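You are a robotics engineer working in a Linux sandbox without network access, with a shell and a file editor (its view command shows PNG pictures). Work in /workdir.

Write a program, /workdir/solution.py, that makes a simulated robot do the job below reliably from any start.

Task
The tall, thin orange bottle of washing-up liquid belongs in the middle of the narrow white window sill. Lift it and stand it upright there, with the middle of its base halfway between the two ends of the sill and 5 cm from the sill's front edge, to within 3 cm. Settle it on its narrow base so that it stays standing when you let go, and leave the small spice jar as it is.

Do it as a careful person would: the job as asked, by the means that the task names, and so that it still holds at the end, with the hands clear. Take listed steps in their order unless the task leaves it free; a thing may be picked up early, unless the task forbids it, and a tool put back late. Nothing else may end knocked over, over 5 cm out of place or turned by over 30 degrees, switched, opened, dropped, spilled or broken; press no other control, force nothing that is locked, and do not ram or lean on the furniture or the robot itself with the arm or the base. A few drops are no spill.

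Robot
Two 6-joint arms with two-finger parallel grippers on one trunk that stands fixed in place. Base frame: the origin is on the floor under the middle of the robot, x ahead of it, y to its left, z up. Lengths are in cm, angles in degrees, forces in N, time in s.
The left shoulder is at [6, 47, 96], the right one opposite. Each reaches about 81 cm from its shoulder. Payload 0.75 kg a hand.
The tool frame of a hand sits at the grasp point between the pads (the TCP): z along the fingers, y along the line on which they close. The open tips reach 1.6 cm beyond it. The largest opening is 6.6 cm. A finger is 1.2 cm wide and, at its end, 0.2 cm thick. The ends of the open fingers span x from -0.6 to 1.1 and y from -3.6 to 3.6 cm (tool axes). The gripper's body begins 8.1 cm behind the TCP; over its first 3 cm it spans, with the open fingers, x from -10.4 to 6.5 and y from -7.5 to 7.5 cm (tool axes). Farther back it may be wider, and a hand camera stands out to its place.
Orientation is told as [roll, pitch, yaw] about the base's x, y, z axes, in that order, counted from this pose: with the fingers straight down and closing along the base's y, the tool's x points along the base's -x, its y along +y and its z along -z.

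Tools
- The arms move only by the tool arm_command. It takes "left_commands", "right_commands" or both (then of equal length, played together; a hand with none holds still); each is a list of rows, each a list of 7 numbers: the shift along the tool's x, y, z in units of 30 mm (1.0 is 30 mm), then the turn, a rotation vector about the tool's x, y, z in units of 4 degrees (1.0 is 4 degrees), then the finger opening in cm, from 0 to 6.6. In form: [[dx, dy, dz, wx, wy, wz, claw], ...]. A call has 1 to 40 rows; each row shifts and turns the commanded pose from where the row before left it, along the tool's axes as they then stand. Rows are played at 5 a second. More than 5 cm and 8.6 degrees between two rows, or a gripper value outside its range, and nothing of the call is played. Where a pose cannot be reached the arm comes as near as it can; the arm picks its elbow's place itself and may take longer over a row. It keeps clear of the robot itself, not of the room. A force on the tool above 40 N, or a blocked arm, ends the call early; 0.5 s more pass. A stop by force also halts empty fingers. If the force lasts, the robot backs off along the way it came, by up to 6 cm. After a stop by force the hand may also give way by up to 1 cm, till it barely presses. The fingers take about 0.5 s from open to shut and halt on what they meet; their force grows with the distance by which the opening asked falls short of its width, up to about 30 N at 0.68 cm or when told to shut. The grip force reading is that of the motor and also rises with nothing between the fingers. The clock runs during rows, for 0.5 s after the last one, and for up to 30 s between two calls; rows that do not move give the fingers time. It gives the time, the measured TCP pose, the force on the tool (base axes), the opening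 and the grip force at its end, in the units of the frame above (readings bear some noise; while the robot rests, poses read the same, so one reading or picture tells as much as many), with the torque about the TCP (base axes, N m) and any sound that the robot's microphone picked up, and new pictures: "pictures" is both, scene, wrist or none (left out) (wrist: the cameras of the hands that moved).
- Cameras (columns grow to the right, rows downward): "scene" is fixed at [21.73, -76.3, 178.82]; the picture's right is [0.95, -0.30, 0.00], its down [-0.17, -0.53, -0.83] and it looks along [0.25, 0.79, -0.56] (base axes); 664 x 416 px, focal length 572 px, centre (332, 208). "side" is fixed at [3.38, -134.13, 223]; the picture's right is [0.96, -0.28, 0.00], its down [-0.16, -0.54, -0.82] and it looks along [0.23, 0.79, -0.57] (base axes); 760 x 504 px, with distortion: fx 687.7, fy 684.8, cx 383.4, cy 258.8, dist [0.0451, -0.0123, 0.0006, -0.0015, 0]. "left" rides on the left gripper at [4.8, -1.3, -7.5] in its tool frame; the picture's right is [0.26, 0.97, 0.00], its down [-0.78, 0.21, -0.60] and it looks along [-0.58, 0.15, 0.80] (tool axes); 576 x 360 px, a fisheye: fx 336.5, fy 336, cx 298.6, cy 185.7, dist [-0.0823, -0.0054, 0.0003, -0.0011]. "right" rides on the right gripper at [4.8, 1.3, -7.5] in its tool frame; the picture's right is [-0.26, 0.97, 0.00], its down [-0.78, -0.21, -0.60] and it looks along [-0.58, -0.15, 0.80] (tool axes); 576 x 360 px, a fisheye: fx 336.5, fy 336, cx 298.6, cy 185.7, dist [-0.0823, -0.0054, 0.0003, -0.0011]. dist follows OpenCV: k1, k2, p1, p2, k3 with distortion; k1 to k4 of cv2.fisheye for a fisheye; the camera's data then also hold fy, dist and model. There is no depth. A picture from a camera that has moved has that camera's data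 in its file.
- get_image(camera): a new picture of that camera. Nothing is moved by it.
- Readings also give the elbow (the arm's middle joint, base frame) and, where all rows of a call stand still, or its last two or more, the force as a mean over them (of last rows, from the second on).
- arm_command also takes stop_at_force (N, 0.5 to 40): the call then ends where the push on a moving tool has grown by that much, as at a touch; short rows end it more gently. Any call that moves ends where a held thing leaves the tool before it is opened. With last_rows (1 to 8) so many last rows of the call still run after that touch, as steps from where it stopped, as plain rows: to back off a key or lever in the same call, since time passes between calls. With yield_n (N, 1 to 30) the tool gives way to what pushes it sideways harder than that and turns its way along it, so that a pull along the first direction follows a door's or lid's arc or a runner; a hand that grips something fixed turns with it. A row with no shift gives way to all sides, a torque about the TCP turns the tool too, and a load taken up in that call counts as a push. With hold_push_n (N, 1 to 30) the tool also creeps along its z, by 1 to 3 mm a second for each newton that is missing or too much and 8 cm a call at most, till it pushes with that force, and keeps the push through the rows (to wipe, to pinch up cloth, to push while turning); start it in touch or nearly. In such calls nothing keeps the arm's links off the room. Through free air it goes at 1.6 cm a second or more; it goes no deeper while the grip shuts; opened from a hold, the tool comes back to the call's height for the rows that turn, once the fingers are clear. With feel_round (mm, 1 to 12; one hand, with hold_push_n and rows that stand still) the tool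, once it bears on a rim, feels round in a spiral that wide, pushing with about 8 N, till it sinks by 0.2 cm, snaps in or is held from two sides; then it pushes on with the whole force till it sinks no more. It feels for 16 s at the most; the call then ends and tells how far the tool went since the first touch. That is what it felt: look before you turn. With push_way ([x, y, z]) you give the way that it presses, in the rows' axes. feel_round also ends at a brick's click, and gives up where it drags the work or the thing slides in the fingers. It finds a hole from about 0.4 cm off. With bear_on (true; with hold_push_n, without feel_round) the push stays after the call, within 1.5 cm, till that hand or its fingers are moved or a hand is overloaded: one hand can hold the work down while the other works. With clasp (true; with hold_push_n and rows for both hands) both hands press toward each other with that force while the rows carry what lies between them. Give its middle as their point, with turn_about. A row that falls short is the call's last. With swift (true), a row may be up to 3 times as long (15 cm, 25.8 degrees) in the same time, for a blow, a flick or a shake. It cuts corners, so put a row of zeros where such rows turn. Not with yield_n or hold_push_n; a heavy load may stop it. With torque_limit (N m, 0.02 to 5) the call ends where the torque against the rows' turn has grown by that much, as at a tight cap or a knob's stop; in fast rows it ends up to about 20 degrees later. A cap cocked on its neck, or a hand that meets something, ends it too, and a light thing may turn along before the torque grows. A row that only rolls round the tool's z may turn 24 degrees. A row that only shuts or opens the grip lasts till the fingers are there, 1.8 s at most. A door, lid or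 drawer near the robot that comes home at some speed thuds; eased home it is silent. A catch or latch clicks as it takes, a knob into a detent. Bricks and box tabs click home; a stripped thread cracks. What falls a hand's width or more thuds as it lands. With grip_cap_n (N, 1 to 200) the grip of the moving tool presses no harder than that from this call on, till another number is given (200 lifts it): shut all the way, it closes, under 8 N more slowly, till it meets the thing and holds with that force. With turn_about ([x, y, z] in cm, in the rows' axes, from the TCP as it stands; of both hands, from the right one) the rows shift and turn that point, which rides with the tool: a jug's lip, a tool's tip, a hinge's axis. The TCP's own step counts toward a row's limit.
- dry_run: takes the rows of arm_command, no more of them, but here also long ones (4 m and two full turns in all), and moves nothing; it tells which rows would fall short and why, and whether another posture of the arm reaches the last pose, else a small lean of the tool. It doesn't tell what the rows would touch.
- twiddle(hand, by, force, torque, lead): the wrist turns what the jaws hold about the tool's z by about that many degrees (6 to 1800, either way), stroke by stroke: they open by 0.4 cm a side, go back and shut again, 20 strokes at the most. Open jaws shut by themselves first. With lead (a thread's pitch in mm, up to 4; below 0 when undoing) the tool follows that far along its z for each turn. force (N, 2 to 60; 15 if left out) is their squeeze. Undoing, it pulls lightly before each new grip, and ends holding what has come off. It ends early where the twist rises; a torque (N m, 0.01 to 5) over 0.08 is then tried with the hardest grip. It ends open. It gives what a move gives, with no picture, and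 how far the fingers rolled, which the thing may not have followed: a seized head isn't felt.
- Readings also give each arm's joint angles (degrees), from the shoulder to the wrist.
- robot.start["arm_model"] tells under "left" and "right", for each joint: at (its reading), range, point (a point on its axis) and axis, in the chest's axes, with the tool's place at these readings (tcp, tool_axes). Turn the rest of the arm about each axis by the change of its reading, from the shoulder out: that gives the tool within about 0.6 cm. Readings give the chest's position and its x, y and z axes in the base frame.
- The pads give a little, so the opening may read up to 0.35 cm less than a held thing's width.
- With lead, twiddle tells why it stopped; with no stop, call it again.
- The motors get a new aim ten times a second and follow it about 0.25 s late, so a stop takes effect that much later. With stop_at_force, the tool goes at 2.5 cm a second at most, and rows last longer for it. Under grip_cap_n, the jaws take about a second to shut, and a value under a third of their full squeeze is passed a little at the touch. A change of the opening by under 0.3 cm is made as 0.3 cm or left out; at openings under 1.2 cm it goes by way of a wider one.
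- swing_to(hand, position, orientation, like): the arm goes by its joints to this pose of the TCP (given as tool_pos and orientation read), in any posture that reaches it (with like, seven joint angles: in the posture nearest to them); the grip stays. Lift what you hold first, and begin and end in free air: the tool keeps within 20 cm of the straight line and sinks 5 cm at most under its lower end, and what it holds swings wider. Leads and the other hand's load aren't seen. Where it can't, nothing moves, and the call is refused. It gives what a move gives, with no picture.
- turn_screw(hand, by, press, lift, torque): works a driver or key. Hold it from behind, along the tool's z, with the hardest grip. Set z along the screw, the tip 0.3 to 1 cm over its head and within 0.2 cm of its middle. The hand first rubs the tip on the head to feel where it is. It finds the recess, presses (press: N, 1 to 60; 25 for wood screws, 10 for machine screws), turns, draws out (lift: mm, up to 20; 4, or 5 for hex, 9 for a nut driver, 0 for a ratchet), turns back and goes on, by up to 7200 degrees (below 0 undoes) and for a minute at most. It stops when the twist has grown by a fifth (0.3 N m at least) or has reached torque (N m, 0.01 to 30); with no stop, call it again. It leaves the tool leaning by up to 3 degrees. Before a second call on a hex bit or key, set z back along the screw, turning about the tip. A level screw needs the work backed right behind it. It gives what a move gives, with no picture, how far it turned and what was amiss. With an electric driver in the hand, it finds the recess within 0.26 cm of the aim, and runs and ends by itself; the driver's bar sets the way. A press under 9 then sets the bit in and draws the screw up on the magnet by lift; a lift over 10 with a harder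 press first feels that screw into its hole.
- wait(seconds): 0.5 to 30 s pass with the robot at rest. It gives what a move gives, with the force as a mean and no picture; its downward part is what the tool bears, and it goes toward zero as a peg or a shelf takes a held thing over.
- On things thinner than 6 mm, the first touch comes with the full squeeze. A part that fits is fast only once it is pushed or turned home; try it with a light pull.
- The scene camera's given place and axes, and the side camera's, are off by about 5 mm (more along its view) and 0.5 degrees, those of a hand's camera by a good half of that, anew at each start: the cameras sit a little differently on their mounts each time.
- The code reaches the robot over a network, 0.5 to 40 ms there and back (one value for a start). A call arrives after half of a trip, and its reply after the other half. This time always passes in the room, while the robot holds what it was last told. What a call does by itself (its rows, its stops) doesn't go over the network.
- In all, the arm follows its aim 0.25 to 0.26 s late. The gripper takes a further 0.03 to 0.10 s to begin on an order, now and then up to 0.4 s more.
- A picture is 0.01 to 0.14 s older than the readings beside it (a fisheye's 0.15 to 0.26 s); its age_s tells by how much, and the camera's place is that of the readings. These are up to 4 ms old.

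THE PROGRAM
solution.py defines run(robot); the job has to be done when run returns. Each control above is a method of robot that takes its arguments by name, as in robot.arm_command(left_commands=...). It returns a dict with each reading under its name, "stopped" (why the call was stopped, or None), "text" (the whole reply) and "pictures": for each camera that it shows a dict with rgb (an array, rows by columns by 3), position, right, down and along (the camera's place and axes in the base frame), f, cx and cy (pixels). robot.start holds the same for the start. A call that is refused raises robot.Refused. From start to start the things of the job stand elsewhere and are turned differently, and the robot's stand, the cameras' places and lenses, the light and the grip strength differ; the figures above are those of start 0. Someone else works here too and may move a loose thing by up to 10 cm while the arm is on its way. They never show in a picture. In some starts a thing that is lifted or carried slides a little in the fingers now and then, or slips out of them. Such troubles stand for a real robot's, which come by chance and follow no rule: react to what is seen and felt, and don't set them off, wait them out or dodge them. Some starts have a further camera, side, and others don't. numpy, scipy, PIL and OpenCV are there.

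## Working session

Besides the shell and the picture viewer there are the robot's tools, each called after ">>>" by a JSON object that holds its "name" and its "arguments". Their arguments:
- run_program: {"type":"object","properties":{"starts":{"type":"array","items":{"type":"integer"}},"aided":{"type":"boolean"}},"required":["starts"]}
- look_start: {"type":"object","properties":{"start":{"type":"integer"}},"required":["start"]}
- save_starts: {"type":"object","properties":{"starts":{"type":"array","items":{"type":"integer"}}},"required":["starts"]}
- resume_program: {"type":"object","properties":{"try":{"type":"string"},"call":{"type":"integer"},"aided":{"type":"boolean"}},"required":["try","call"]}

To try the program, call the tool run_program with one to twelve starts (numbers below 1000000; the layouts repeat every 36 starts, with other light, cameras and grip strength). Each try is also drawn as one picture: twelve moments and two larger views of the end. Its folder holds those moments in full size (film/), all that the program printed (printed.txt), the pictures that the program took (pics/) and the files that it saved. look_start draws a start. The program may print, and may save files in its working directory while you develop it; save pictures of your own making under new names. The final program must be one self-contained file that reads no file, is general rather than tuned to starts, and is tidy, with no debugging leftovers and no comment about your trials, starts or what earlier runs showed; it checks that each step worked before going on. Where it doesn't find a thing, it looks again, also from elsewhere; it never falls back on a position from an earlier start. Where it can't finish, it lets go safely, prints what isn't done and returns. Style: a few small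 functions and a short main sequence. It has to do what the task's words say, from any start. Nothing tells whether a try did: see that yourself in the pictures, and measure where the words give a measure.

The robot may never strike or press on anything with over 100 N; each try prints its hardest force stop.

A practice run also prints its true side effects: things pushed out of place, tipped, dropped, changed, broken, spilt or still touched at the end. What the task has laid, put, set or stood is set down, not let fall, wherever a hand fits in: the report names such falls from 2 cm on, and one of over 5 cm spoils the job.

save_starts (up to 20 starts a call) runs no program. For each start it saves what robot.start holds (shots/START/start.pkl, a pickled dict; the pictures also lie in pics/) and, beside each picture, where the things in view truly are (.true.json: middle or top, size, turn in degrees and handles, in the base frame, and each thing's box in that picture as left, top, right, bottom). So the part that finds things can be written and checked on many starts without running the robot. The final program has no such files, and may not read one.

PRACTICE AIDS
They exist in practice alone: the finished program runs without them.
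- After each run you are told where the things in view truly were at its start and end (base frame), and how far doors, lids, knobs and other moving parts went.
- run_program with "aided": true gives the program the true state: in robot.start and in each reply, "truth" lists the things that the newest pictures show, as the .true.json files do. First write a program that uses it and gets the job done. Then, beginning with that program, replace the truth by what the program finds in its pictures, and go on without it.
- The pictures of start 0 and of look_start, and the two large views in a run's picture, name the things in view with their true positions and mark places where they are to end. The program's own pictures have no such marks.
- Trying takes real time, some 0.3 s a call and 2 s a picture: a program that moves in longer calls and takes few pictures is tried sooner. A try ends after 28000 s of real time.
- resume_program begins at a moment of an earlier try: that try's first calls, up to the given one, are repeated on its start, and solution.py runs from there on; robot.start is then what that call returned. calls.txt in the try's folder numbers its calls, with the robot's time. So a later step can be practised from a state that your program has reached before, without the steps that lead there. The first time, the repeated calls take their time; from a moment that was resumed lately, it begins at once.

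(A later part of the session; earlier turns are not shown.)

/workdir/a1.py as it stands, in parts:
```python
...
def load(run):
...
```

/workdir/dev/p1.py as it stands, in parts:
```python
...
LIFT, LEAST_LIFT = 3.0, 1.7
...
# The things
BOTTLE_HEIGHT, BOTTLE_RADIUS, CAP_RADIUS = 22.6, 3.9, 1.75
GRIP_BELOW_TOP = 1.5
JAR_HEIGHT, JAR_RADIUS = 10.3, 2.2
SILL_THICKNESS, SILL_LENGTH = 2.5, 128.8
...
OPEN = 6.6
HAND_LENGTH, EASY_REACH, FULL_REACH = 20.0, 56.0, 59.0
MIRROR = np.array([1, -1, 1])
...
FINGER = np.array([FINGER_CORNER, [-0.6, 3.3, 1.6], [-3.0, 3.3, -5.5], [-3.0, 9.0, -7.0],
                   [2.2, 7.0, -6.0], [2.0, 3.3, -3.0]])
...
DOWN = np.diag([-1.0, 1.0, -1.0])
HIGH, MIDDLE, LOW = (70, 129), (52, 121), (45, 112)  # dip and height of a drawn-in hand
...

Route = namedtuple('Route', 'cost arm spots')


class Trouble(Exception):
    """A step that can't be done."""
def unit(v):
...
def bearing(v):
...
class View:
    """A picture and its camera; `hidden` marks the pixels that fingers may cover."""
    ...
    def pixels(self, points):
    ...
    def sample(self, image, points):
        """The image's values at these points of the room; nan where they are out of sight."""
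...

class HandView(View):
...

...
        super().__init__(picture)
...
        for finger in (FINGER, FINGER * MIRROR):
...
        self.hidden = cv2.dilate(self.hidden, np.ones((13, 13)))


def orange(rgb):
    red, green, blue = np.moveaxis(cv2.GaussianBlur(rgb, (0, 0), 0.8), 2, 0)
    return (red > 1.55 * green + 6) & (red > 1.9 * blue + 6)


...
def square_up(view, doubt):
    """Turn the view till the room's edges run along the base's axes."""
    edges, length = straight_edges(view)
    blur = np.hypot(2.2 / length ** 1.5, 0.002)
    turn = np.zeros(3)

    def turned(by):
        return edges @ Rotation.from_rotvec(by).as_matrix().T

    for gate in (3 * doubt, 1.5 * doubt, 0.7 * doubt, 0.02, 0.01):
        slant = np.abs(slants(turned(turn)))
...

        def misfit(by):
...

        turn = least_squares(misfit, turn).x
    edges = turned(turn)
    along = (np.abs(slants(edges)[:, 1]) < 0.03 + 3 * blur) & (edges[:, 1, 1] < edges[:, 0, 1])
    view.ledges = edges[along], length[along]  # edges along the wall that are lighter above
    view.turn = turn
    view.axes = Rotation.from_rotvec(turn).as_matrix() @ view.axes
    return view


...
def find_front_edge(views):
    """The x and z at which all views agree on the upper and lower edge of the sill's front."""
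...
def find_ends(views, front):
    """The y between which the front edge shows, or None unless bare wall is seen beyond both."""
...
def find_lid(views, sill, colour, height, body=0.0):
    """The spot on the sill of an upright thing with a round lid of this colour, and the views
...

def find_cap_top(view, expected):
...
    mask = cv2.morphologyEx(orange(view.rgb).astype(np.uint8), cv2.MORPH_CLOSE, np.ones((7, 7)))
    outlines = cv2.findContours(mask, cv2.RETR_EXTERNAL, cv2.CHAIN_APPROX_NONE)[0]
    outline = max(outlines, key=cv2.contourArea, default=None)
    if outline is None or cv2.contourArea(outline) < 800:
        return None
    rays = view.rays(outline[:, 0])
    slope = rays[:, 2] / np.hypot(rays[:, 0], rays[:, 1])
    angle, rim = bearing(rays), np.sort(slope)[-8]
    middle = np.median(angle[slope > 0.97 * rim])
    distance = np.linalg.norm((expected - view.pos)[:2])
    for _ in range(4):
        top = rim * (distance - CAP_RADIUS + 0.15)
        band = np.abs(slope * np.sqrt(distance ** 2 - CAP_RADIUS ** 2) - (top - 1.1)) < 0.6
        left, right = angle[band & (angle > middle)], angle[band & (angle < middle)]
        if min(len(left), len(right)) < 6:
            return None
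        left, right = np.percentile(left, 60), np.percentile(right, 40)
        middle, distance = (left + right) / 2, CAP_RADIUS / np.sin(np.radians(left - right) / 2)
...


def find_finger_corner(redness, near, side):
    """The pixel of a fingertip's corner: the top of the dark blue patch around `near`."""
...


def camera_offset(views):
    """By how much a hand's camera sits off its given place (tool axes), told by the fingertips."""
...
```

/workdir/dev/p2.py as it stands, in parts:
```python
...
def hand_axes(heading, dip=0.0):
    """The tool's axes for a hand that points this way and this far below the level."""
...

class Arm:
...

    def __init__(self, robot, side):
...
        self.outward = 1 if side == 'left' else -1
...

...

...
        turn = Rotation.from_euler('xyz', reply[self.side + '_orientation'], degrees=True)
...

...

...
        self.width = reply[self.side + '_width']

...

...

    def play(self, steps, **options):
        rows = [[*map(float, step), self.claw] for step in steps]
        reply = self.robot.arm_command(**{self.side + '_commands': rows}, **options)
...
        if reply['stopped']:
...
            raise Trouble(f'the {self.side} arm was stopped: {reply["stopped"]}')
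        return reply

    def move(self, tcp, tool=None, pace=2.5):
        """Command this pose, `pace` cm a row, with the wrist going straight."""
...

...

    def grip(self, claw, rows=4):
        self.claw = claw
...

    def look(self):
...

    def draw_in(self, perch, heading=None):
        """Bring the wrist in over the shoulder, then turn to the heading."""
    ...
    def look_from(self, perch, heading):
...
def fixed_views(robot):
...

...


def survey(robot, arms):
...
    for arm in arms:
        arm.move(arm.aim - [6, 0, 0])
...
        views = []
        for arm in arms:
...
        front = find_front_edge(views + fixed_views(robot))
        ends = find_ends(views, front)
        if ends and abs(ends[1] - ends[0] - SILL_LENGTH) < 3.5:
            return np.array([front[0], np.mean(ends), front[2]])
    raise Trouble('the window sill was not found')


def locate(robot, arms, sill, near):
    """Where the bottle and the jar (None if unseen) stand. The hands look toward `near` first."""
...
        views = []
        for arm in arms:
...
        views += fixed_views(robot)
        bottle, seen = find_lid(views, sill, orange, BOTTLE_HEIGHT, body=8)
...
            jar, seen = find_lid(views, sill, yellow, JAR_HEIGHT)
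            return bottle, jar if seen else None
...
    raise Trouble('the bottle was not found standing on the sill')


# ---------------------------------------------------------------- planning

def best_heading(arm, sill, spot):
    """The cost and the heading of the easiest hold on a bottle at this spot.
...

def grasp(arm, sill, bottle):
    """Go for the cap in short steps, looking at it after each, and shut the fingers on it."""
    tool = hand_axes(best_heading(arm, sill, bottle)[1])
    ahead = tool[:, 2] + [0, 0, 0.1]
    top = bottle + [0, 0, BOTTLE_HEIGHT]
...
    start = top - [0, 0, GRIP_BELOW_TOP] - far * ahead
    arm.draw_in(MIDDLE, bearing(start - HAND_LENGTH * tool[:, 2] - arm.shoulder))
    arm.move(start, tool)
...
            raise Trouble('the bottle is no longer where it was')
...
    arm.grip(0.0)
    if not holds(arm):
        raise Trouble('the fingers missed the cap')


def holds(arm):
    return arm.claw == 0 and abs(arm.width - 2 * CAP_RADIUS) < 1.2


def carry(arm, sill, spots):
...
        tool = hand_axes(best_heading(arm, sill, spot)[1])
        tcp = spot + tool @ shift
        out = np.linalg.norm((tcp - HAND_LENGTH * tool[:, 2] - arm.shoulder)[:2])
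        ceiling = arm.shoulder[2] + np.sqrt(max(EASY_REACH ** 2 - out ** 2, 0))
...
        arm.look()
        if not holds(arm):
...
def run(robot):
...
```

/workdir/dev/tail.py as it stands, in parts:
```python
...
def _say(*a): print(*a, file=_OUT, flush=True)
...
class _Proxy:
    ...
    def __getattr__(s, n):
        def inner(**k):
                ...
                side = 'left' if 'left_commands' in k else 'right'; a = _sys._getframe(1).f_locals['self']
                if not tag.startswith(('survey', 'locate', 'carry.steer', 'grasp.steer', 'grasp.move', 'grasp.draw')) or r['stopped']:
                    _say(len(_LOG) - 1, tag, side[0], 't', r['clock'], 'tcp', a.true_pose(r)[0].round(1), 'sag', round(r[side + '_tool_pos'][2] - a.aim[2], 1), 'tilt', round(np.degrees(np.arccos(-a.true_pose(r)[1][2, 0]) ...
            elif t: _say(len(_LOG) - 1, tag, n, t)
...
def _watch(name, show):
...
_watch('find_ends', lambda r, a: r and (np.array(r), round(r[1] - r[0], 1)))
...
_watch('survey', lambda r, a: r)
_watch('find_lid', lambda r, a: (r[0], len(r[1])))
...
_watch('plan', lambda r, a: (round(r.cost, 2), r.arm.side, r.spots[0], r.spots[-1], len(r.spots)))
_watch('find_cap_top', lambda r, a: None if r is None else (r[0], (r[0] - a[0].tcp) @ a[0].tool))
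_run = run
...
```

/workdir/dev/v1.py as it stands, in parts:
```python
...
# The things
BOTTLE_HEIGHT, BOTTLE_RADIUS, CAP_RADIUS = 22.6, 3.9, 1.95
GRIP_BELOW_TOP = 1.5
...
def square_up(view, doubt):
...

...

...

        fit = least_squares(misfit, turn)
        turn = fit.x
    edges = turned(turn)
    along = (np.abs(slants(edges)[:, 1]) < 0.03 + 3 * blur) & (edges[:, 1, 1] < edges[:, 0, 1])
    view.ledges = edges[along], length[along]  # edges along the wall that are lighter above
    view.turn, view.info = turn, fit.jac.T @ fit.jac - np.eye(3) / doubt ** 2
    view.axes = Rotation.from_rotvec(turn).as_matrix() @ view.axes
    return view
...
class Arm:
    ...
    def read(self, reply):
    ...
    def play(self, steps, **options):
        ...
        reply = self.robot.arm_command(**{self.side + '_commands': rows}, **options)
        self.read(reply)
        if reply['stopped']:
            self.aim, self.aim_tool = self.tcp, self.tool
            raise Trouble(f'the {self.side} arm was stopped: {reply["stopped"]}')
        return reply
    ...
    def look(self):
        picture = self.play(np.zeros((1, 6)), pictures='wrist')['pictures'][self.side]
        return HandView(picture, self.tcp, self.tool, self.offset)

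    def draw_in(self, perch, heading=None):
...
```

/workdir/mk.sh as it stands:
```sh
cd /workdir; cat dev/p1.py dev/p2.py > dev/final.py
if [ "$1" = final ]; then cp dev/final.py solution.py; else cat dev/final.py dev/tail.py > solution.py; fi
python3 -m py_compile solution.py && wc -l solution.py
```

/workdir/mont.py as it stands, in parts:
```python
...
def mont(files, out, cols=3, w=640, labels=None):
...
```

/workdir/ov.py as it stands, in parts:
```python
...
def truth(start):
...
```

View /workdir/view/ov.png

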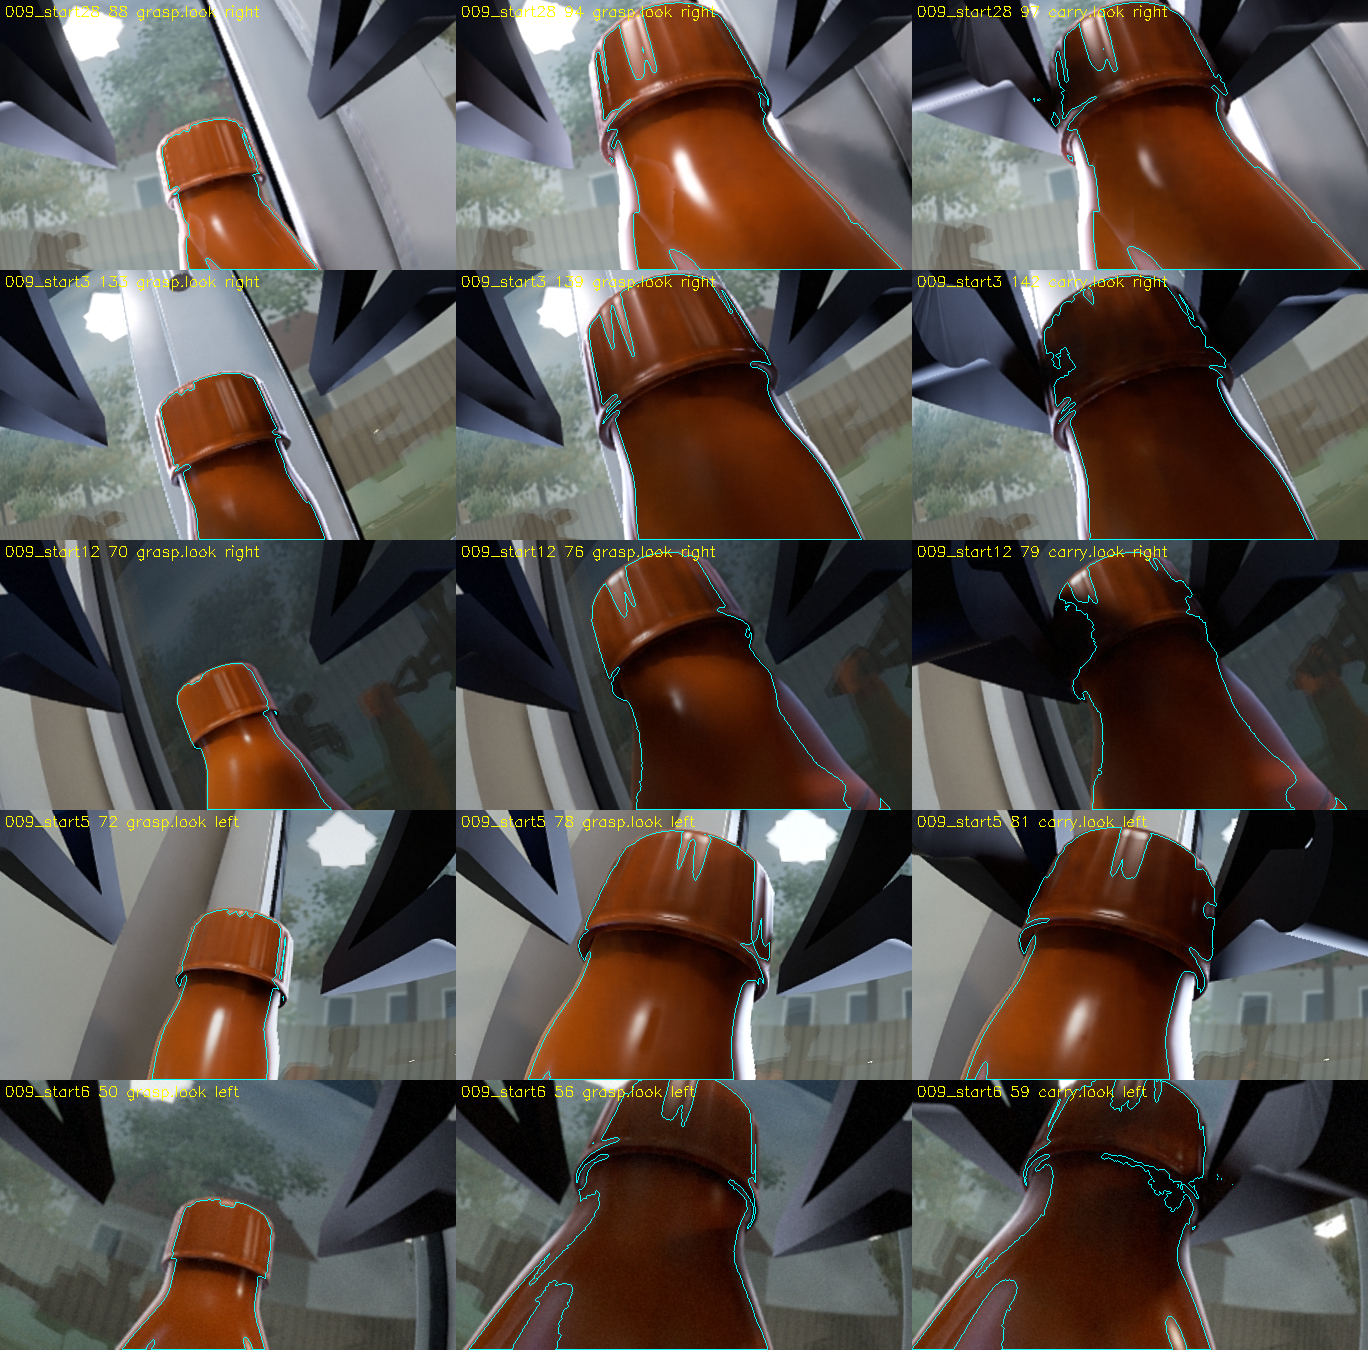

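```bash
cd /workdir && cp dev/final.py dev/v1.py && sed -i "s#dev/final.py#dev/v1.py#" a1.py && python3 - <<'EOF'
s=open('dev/p1.py').read()
old=s[s.index("class HandView"):s.index("def orange")]
new='''class HandView(View):
    """A picture from a hand that was read at one pose and truly has another."""

    def __init__(self, picture, read_pose, true_pose, offset):
        super().__init__(picture)
        self.tcp, self.tool = true_pose
        self.pos = self.tcp + self.tool @ ((self.pos - read_pose[0]) @ read_pose[1] + offset)
        self.axes = self.tool @ read_pose[1].T @ self.axes
        for finger in (FINGER, FINGER * MIRROR):
            points = np.linspace(finger[:, None], finger[None], 8).reshape(-1, 3)
            outline = cv2.convexHull(self.pixels(self.tcp + points @ self.tool.T).astype(np.int32))
            cv2.fillConvexPoly(self.hidden, outline, 1)
        self.hidden = cv2.dilate(self.hidden, np.ones((13, 13)))


'''
s=s.replace(old,new)
s=s.replace('''        fit = least_squares(misfit, turn)
        turn = fit.x
''','''        turn = least_squares(misfit, turn).x
''').replace("    view.turn, view.info = turn, fit.jac.T @ fit.jac - np.eye(3) / doubt ** 2\n","    view.turn = turn\n")
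old=s[s.index("def find_cap_top"):s.index("def find_finger_corner")]
new='''def find_cap_top(view, expected):
    """The middle of the cap's top from its outline in a close view, and the direction of the
    sight line, along which that is unsure; None if there is no cap."""
    mask = cv2.morphologyEx(orange(view.rgb).astype(np.uint8), cv2.MORPH_CLOSE, np.ones((7, 7)))
    outlines = cv2.findContours(mask, cv2.RETR_EXTERNAL, cv2.CHAIN_APPROX_NONE)[0]
    outline = max(outlines, key=cv2.contourArea, default=None)
    if outline is None or cv2.contourArea(outline) < 800:
        return None
    rays = view.rays(outline[:, 0])
    slope = rays[:, 2] / np.hypot(rays[:, 0], rays[:, 1])
    angle, rim = bearing(rays), np.sort(slope)[-8]
    middle = np.median(angle[slope > 0.97 * rim])
    distance = np.linalg.norm((expected - view.pos)[:2])
    for _ in range(4):
        top = rim * (distance - CAP_RADIUS + 0.15)
        band = np.abs(slope * np.sqrt(distance ** 2 - CAP_RADIUS ** 2) - (top - 1.1)) < 0.6
        left, right = angle[band & (angle > middle)], angle[band & (angle < middle)]
        if min(len(left), len(right)) < 6:
            return None
        left, right = np.percentile(left, 60), np.percentile(right, 40)
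        middle, distance = (left + right) / 2, CAP_RADIUS / np.sin(np.radians(left - right) / 2)
    way = np.array([np.cos(np.radians(middle)), np.sin(np.radians(middle)), rim])
    return view.pos + distance * way - [0, 0, rim * (CAP_RADIUS - 0.15)], unit(way)


'''
s=s.replace(old,new).replace("22.6, 3.9, 1.95","22.6, 3.9, 1.75")
open('dev/p1.py','w').write(s)

s=open('dev/p2.py').read()
old=s[s.index("class Arm:"):s.index("    def play")]
new='''class Arm:
    """One arm. `aim` and `aim_tool` are its commanded pose; `tcp` and `tool` are its true pose,
    which is the one read, corrected for the `bias` of its joints."""

    def __init__(self, robot, side):
        self.robot, self.side, self.model = robot, side, robot.start['arm_model'][side]
        self.outward = 1 if side == 'left' else -1
        self.shoulder = np.add(self.model['point'][1], robot.start['chest position'])
        self.bias, self.offset, self.claw = np.zeros(7), np.zeros(3), OPEN
        self.aim, self.aim_tool = self.read_pose(robot.start)
        self.note(robot.start)

    def levers(self, joints):
        """How the tool turns and how it shifts for each radian of each joint."""
        axes, points = np.array(self.model['axis']), np.vstack([self.model['point'], self.model['tcp']])
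        for j, change in enumerate(np.subtract(joints, self.model['at'])):
            turn = Rotation.from_rotvec(axes[j] * change, degrees=True)
            axes[j:], points[j:] = turn.apply(axes[j:]), points[j] + turn.apply(points[j:] - points[j])
        return axes, np.cross(axes, points[-1] - points[:-1])

    def read_pose(self, reply):
        turn = Rotation.from_euler('xyz', reply[self.side + '_orientation'], degrees=True)
        return np.array(reply[self.side + '_tool_pos']), turn.as_matrix() @ DOWN

    def true_pose(self, reply):
        """The place that is read in the rest pose is taken as true."""
        tcp, tool = self.read_pose(reply)
        turns, shifts = self.levers(reply[self.side + '_joint angles'])
        tcp = tcp + self.bias @ (shifts - self.levers(self.model['at'])[1])
        return tcp, Rotation.from_rotvec(self.bias @ turns).as_matrix() @ tool

    def note(self, reply):
        self.tcp, self.tool = self.true_pose(reply)
        self.width = reply[self.side + '_width']

    def view(self, reply):
        return HandView(reply['pictures'][self.side], self.read_pose(reply), self.true_pose(reply), self.offset)

    def gauge(self, replies):
        """Work out the camera's offset and the joints' bias from pictures of the room."""
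        self.bias, self.offset = np.zeros(7), np.zeros(3)
        self.offset = camera_offset([self.view(reply) for reply in replies])
        seen = np.array([square_up(self.view(reply), 0.06).turn for reply in replies])
        turns = np.array([self.levers(reply[self.side + '_joint angles'])[0] for reply in replies])
        self.bias = least_squares(lambda bias: np.r_[(bias @ turns - seen).ravel() / 0.006, bias / JOINT_DOUBT],
                                  self.bias, loss='soft_l1').x

'''
s=s.replace(old,new)
s=s.replace('''        self.read(reply)
        if reply['stopped']:
            self.aim, self.aim_tool = self.tcp, self.tool
''','''        self.note(reply)
        if reply['stopped']:
            self.aim, self.aim_tool = self.read_pose(reply)
''')
s=s.replace('''    def grip(self''','''    def steer(self, tcp, tool, pace=1.0):
        """Move the command by what the hand lacks to this pose, which makes up for its sag."""
        self.move(self.aim + tcp - self.tcp, tool @ self.tool.T @ self.aim_tool, pace)

    def grip(self''')
s=s.replace('''        picture = self.play(np.zeros((1, 6)), pictures='wrist')['pictures'][self.side]
        return HandView(picture, self.tcp, self.tool, self.offset)
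''','''        return self.play(np.zeros((1, 6)), pictures='wrist')
''')
old=s[s.index("def survey"):s.index("# ---------------------------------------------------------------- planning")]
new='''def hand_views(arm, replies):
    return [square_up(arm.view(reply), 0.012) for reply in replies]


def survey(robot, arms):
    """The middle of the sill's front edge. The same pictures serve to gauge the arms."""
    replies = {arm: [] for arm in arms}
    for arm in arms:
        arm.move(arm.aim - [6, 0, 0])
    for sweeps in SWEEPS:
        views = []
        for arm in arms:
            replies[arm] += [arm.look_from(perch, arm.outward * heading) for perch, heading in sweeps]
            arm.gauge(replies[arm])
            views += hand_views(arm, replies[arm])
        front = find_front_edge(views + fixed_views(robot))
        ends = find_ends(views, front)
        if ends and abs(ends[1] - ends[0] - SILL_LENGTH) < 3.5:
            return np.array([front[0], np.mean(ends), front[2]])
    raise Trouble('the window sill was not found')


def locate(robot, arms, sill, near):
    """Where the bottle and the jar (None if unseen) stand. The hands look toward `near` first."""
    for perch, shift in ((MIDDLE, 0), (LOW, 0), (MIDDLE, 25), (MIDDLE, -25), (LOW, 45), (LOW, -45)):
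        views = []
        for arm in arms:
            heading = bearing(near + [0, shift, 0] - arm.shoulder) - 7 * arm.outward
            views += hand_views(arm, [arm.look_from(perch, heading)])
        views += fixed_views(robot)
        bottle, seen = find_lid(views, sill, orange, BOTTLE_HEIGHT, body=8)
        bearings = [bearing(bottle - view.pos) for view in seen]
        if len(seen) > 1 and np.ptp(bearings) > 30:
            jar, seen = find_lid(views, sill, yellow, JAR_HEIGHT)
            return bottle, jar if seen else None
        near = bottle if seen else near
    raise Trouble('the bottle was not found standing on the sill')


'''
s=s.replace(old,new)
old=s[s.index("def grasp"):s.index("def run")]
new='''def grasp(arm, sill, bottle):
    """Go for the cap in short steps, looking at it after each, and shut the fingers on it."""
    tool = hand_axes(best_heading(arm, sill, bottle)[1])
    ahead = tool[:, 2] + [0, 0, 0.1]
    top = bottle + [0, 0, BOTTLE_HEIGHT]
    far = max((bottle[0] - sill[0] + 4) / ahead[0], 12)
    start = top - [0, 0, GRIP_BELOW_TOP] - far * ahead
    arm.draw_in(MIDDLE, bearing(start - HAND_LENGTH * tool[:, 2] - arm.shoulder))
    arm.move(start, tool)
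    known = np.zeros((3, 3))
    for gap in (far, *np.arange(11, far - 2, 5)[::-1], 7, 4, 1.5, -0.2):
        arm.steer(top - [0, 0, GRIP_BELOW_TOP] - gap * ahead, tool)
        view = arm.view(arm.look())
        seen, way = find_cap_top(view, top) or (None, None)
        if seen is None or np.linalg.norm(seen - top - 0.75 * (seen - top) @ way * way) > 2.5:
            raise Trouble('the bottle is no longer where it was')
        weight = (np.eye(3) - 0.98 * np.outer(way, way)) / np.linalg.norm(seen - view.pos) ** 2
        known += weight
        top = top + np.linalg.solve(known, weight @ (seen - top))
    arm.steer(top - [0, 0, GRIP_BELOW_TOP] - gap * ahead, tool)
    arm.grip(0.0)
    if not holds(arm):
        raise Trouble('the fingers missed the cap')


def holds(arm):
    return arm.claw == 0 and abs(arm.width - 2 * CAP_RADIUS) < 1.2


def carry(arm, sill, spots):
    """Lift the bottle and take it along the spots, upright, checking the hold at each."""
    shift, stood = (arm.tcp - spots[0]) @ hand_axes(bearing(arm.tool[:, 2])), arm.tcp[2]
    for spot in [spots[0], *spots, spots[-1]]:
        tool = hand_axes(best_heading(arm, sill, spot)[1])
        tcp = spot + tool @ shift
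        out = np.linalg.norm((tcp - HAND_LENGTH * tool[:, 2] - arm.shoulder)[:2])
        ceiling = arm.shoulder[2] + np.sqrt(max(EASY_REACH ** 2 - out ** 2, 0))
        tcp[2] = np.clip(ceiling, stood + LEAST_LIFT, stood + LIFT)
        arm.steer(tcp, tool)
        arm.look()
        if not holds(arm):
            raise Trouble('the bottle slipped out of the fingers')


def set_down(arm):
    """Lower the hand till it no longer follows its aim, because the sill bears the bottle."""
    place, tool = arm.tcp[:2], hand_axes(bearing(arm.tool[:, 2]))
    heights = [arm.tcp[2]]
    while len(heights) < 6 or heights[-6] - heights[-1] > 0.3:
        arm.steer(np.r_[place, arm.tcp[2] - 0.5], tool, pace=0.3)
        heights.append(arm.tcp[2])


def let_go(arm, sill):
    """Set down what the hand holds, open it slowly, and draw it back the way it points."""
    if holds(arm):
        set_down(arm)
        arm.look()
        for claw in (arm.width - 0.3, arm.width + 0.3, arm.width + 1.2):
            arm.grip(claw, rows=2)
    arm.grip(OPEN)
    arm.look()
    way = hand_axes(bearing(arm.tool[:, 2]))[:, 2]
    back = np.clip((arm.tcp[0] - sill[0] + 4) / way[0], 0, 25)
    arm.move(arm.aim - back * way + [0, 0, 1], pace=1)
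    arm.draw_in(MIDDLE)


'''
s=s.replace(old,new)
open('dev/p2.py','w').write(s)
s=open('dev/p1.py').read()
s=s.replace('''
Route = named''','''SWEEPS = (  # perches and outward headings from which to look at the sill, till it is found
    ((HIGH, -45), (HIGH, -10), (HIGH, 30), (LOW, 45), (LOW, 5), (LOW, -40)),
    ((MIDDLE, -60), (MIDDLE, -20), (MIDDLE, 20), (MIDDLE, 55)),
    ((LOW, 60), (LOW, 25), (LOW, -20), (HIGH, 10)))
JOINT_DOUBT = np.radians([1, 1, 1, 1, 3, 3, 3])

Route = named''')
open('dev/p1.py','w').write(s)
s=open('dev/tail.py').read()
s=s.replace("(r, 'in tool', (r - a[0].tcp) @ a[0].tool)","(r[0], (r[0] - a[0].tcp) @ a[0].tool)")
s=s.replace("'carry.move', 'grasp.move'","'carry.steer', 'grasp.steer', 'grasp.move', 'grasp.draw'")
s=s.replace("'tcp', np.array(r[side + '_tool_pos']).round(1), 'err', (r[side + '_tool_pos'] - a.aim).round(1)","'tcp', a.true_pose(r)[0].round(1), 'sag', round(r[side + '_tool_pos'][2] - a.aim[2], 1), 'tilt', round(np.degrees(np.arccos(-a.true_pose(r)[1][2, 0])), 1)")
s=s.replace("_watch('survey'","_g = Arm.gauge\ndef _gauge(a, r): _g(a, r); _say('  >> bias', np.degrees(a.bias).round(1))\nArm.gauge = _gauge\n_watch('survey'")
open('dev/tail.py','w').write(s)
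EOF
sh mk.sh
cat > b1.py <<'EOF'
import pickle, sys, types, glob, os
exec(open('dev/final.py').read())
from ov import truth
from mont import mont
from multiprocessing import Pool
np.set_printoptions(suppress=True, precision=2, linewidth=200)
def setup(run):
    log=pickle.load(open(f'runs/{run}/log.pkl','rb')); rb=types.SimpleNamespace(start=log[0][1])
    arms={s:Arm(rb,s) for s in ('left','right')}; R={}
    for s,a in arms.items():
        R[s]=[r for t,r in log if t.startswith('survey') and s in r.get('pictures',{})][:6]
        a.gauge(R[s])
    return log,arms,R
def bottle_of(r):
    b=[x for x in r.get('truth',[]) if x['name'].startswith('wash')]
    return b[0] if b else None
def up(v): return np.ascontiguousarray(v.rgb.clip(0,255).astype(np.uint8)[...,::-1])
def work(run):
    log,arms,R=setup(run); S,B,yaw,J=truth(int(run.split('start')[1])); S=S-[6,0,0]
    vs=sum((hand_views(arms[s],R[s]) for s in arms),[])
    fv=[square_up(View(p),0.012) for t,r in log if t.startswith('survey') for c,p in r.get('pictures',{}).items() if c in ('scene','side')][:1+('side' in log[0][1]['pictures'])]
    f=find_front_edge(vs+fv); e=find_ends(vs,f)
    text=f"{run} front {(f-S)[[0,2]]} ends {None if e is None else np.array(e)-S[1]-[-64.4,64.4]}"
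    rows=[]; known=None; last=None
    for t,r in log:
        for s in arms:
            if t.startswith('grasp') and s in r.get('pictures',{}) and bottle_of(r):
                true=np.r_[bottle_of(r)['centre'][:2],125.6]; v=arms[s].view(r)
                if known is None: known=np.zeros((3,3)); top=true+[0.5,0.5,-0.3]
                o=find_cap_top(v,top)
                if o is None: text+=' None'; continue
                seen,way=o; w=(np.eye(3)-0.98*np.outer(way,way))/np.linalg.norm(seen-v.pos)**2
                jump=np.linalg.norm(seen-top-0.75*(seen-top)@way*way)
                known+=w; top=top+np.linalg.solve(known,w@(seen-top)); H=hand_axes(bearing(v.tool[:,2]))
                rows.append([np.linalg.norm((true-v.pos)[:2]),*((seen-true)@H),*((top-true)@H),jump])
        if t.startswith('let_go'): known=None
    return text,rows
if __name__=='__main__':
    runs=[r[5:] for a in sys.argv[1:] for r in sorted(glob.glob(f'runs/{a}*'))]
    with Pool(2) as p: out=p.map(work,runs)
    for t,_ in out: print(t)
    R=np.array(sum((r for _,r in out),[]))
    for a,b in ((0,7.6),(7.6,9.5),(9.5,12),(12,16),(16,22),(22,40)):
        m=(R[:,0]>a)&(R[:,0]<=b); print(a,b,m.sum(),'single',R[m,1:4].mean(0),R[m,1:4].std(0),'fused',R[m,4:7].mean(0),R[m,4:7].std(0),'jump',R[m,7].max().round(1))
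EOF
python3 b1.py 008 009
```

```text
633 solution.py
008_start0 front [ 0.6 -0.8] ends [-0.8  0.8]
008_start2 front [-0.  -0.2] ends [-0.4  0.2]
008_start21 front [ 0.15 -0.2 ] ends [-0.   0.8]
009_start1 front [ 0.3  -0.65] ends [-0.6  0.6]
009_start12 front [ 0.15 -0.5 ] ends [-1.6  0.8]
009_start16 front [-0.35 -0.05] ends [0.4 0.6]
009_start28 front [-0.2  -0.05] ends [-0.2  0.2]
009_start3 front [-0.   -0.05] ends [-0.6  0.8]
009_start4 front [ 0.45 -0.65] ends [-0.6  1.4]
009_start5 front [-0.2  -0.05] ends [-0.8  0.4]
009_start6 front [ 0.15 -0.5 ] ends [-0.6 -0. ]
009_start8 front [-0.3 -0.2] ends [0.2 0.8]
009_start9 front [-0.15 -0.05] ends [-0.2  0.2]
0 7.6 26 single [-0.2  -0.11  0.1 ] [0.45 0.43 0.47] fused [-0.13 -0.1   0.05] [0.19 0.41 0.35] jump 0.7
7.6 9.5 25 single [-0.02  0.01 -0.29] [0.27 0.44 0.6 ] fused [ 0.01 -0.01 -0.34] [0.24 0.43 0.56] jump 0.4
9.5 12 29 single [-0.08  0.02 -0.26] [0.32 0.39 0.59] fused [-0.01  0.   -0.33] [0.28 0.38 0.56] jump 0.5
12 16 31 single [ 0.19  0.2  -0.78] [0.23 0.29 0.66] fused [ 0.17  0.16 -0.69] [0.2  0.3  0.59] jump 0.4
16 22 32 single [-0.13 -0.15  0.07] [0.56 0.4  1.17] fused [-0.14 -0.16  0.09] [0.56 0.39 1.15] jump 1.3
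22 40 8 single [-0.71 -0.13  1.86] [0.89 0.43 2.2 ] fused [-0.71 -0.13  1.86] [0.89 0.43 2.2 ] jump 2.0
```

```bash
cd /workdir && cat > b2.py <<'EOF'
from b1 import *
ims=[];lab=[]
for run in ('009_start3','009_start28','009_start6','009_start9','009_start16','009_start1'):
    log,arms,R=setup(run); n=0
    for t,r in log:
        for s in arms:
            if t.startswith('grasp') and s in r.get('pictures',{}) and n==0:
                b=bottle_of(r); true=np.r_[b['centre'][:2],125.6]; v=arms[s].view(r)
                if np.linalg.norm((true-v.pos)[:2])>19.5: continue
                n=1; side=unit(np.cross(true-v.pos,[0,0,1]))
                u,h=np.meshgrid(np.arange(-5,5,0.025),np.arange(1.5,-8.5,-0.025))
                pts=true+u[...,None]*side+h[...,None]*[0,0,1]
                im=np.nan_to_num(np.dstack([v.sample(v.rgb[...,k],pts) for k in (2,1,0)])).astype(np.uint8).copy()
                for k in range(10): cv2.line(im,(0,20+40*k),(400,20+40*k),(0,255,0) if k==1 else (90,90,90),1); cv2.line(im,(40*k,0),(40*k,400),(90,90,90),1)
                ims.append(im); lab.append(f"{run} rel yaw {(b['yaw']-bearing(true-v.pos)+90)%180-90:.0f}")
mont(ims,'view/ov.png',3,400,lab)
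EOF
python3 b2.py
```

```text
(no output)
```

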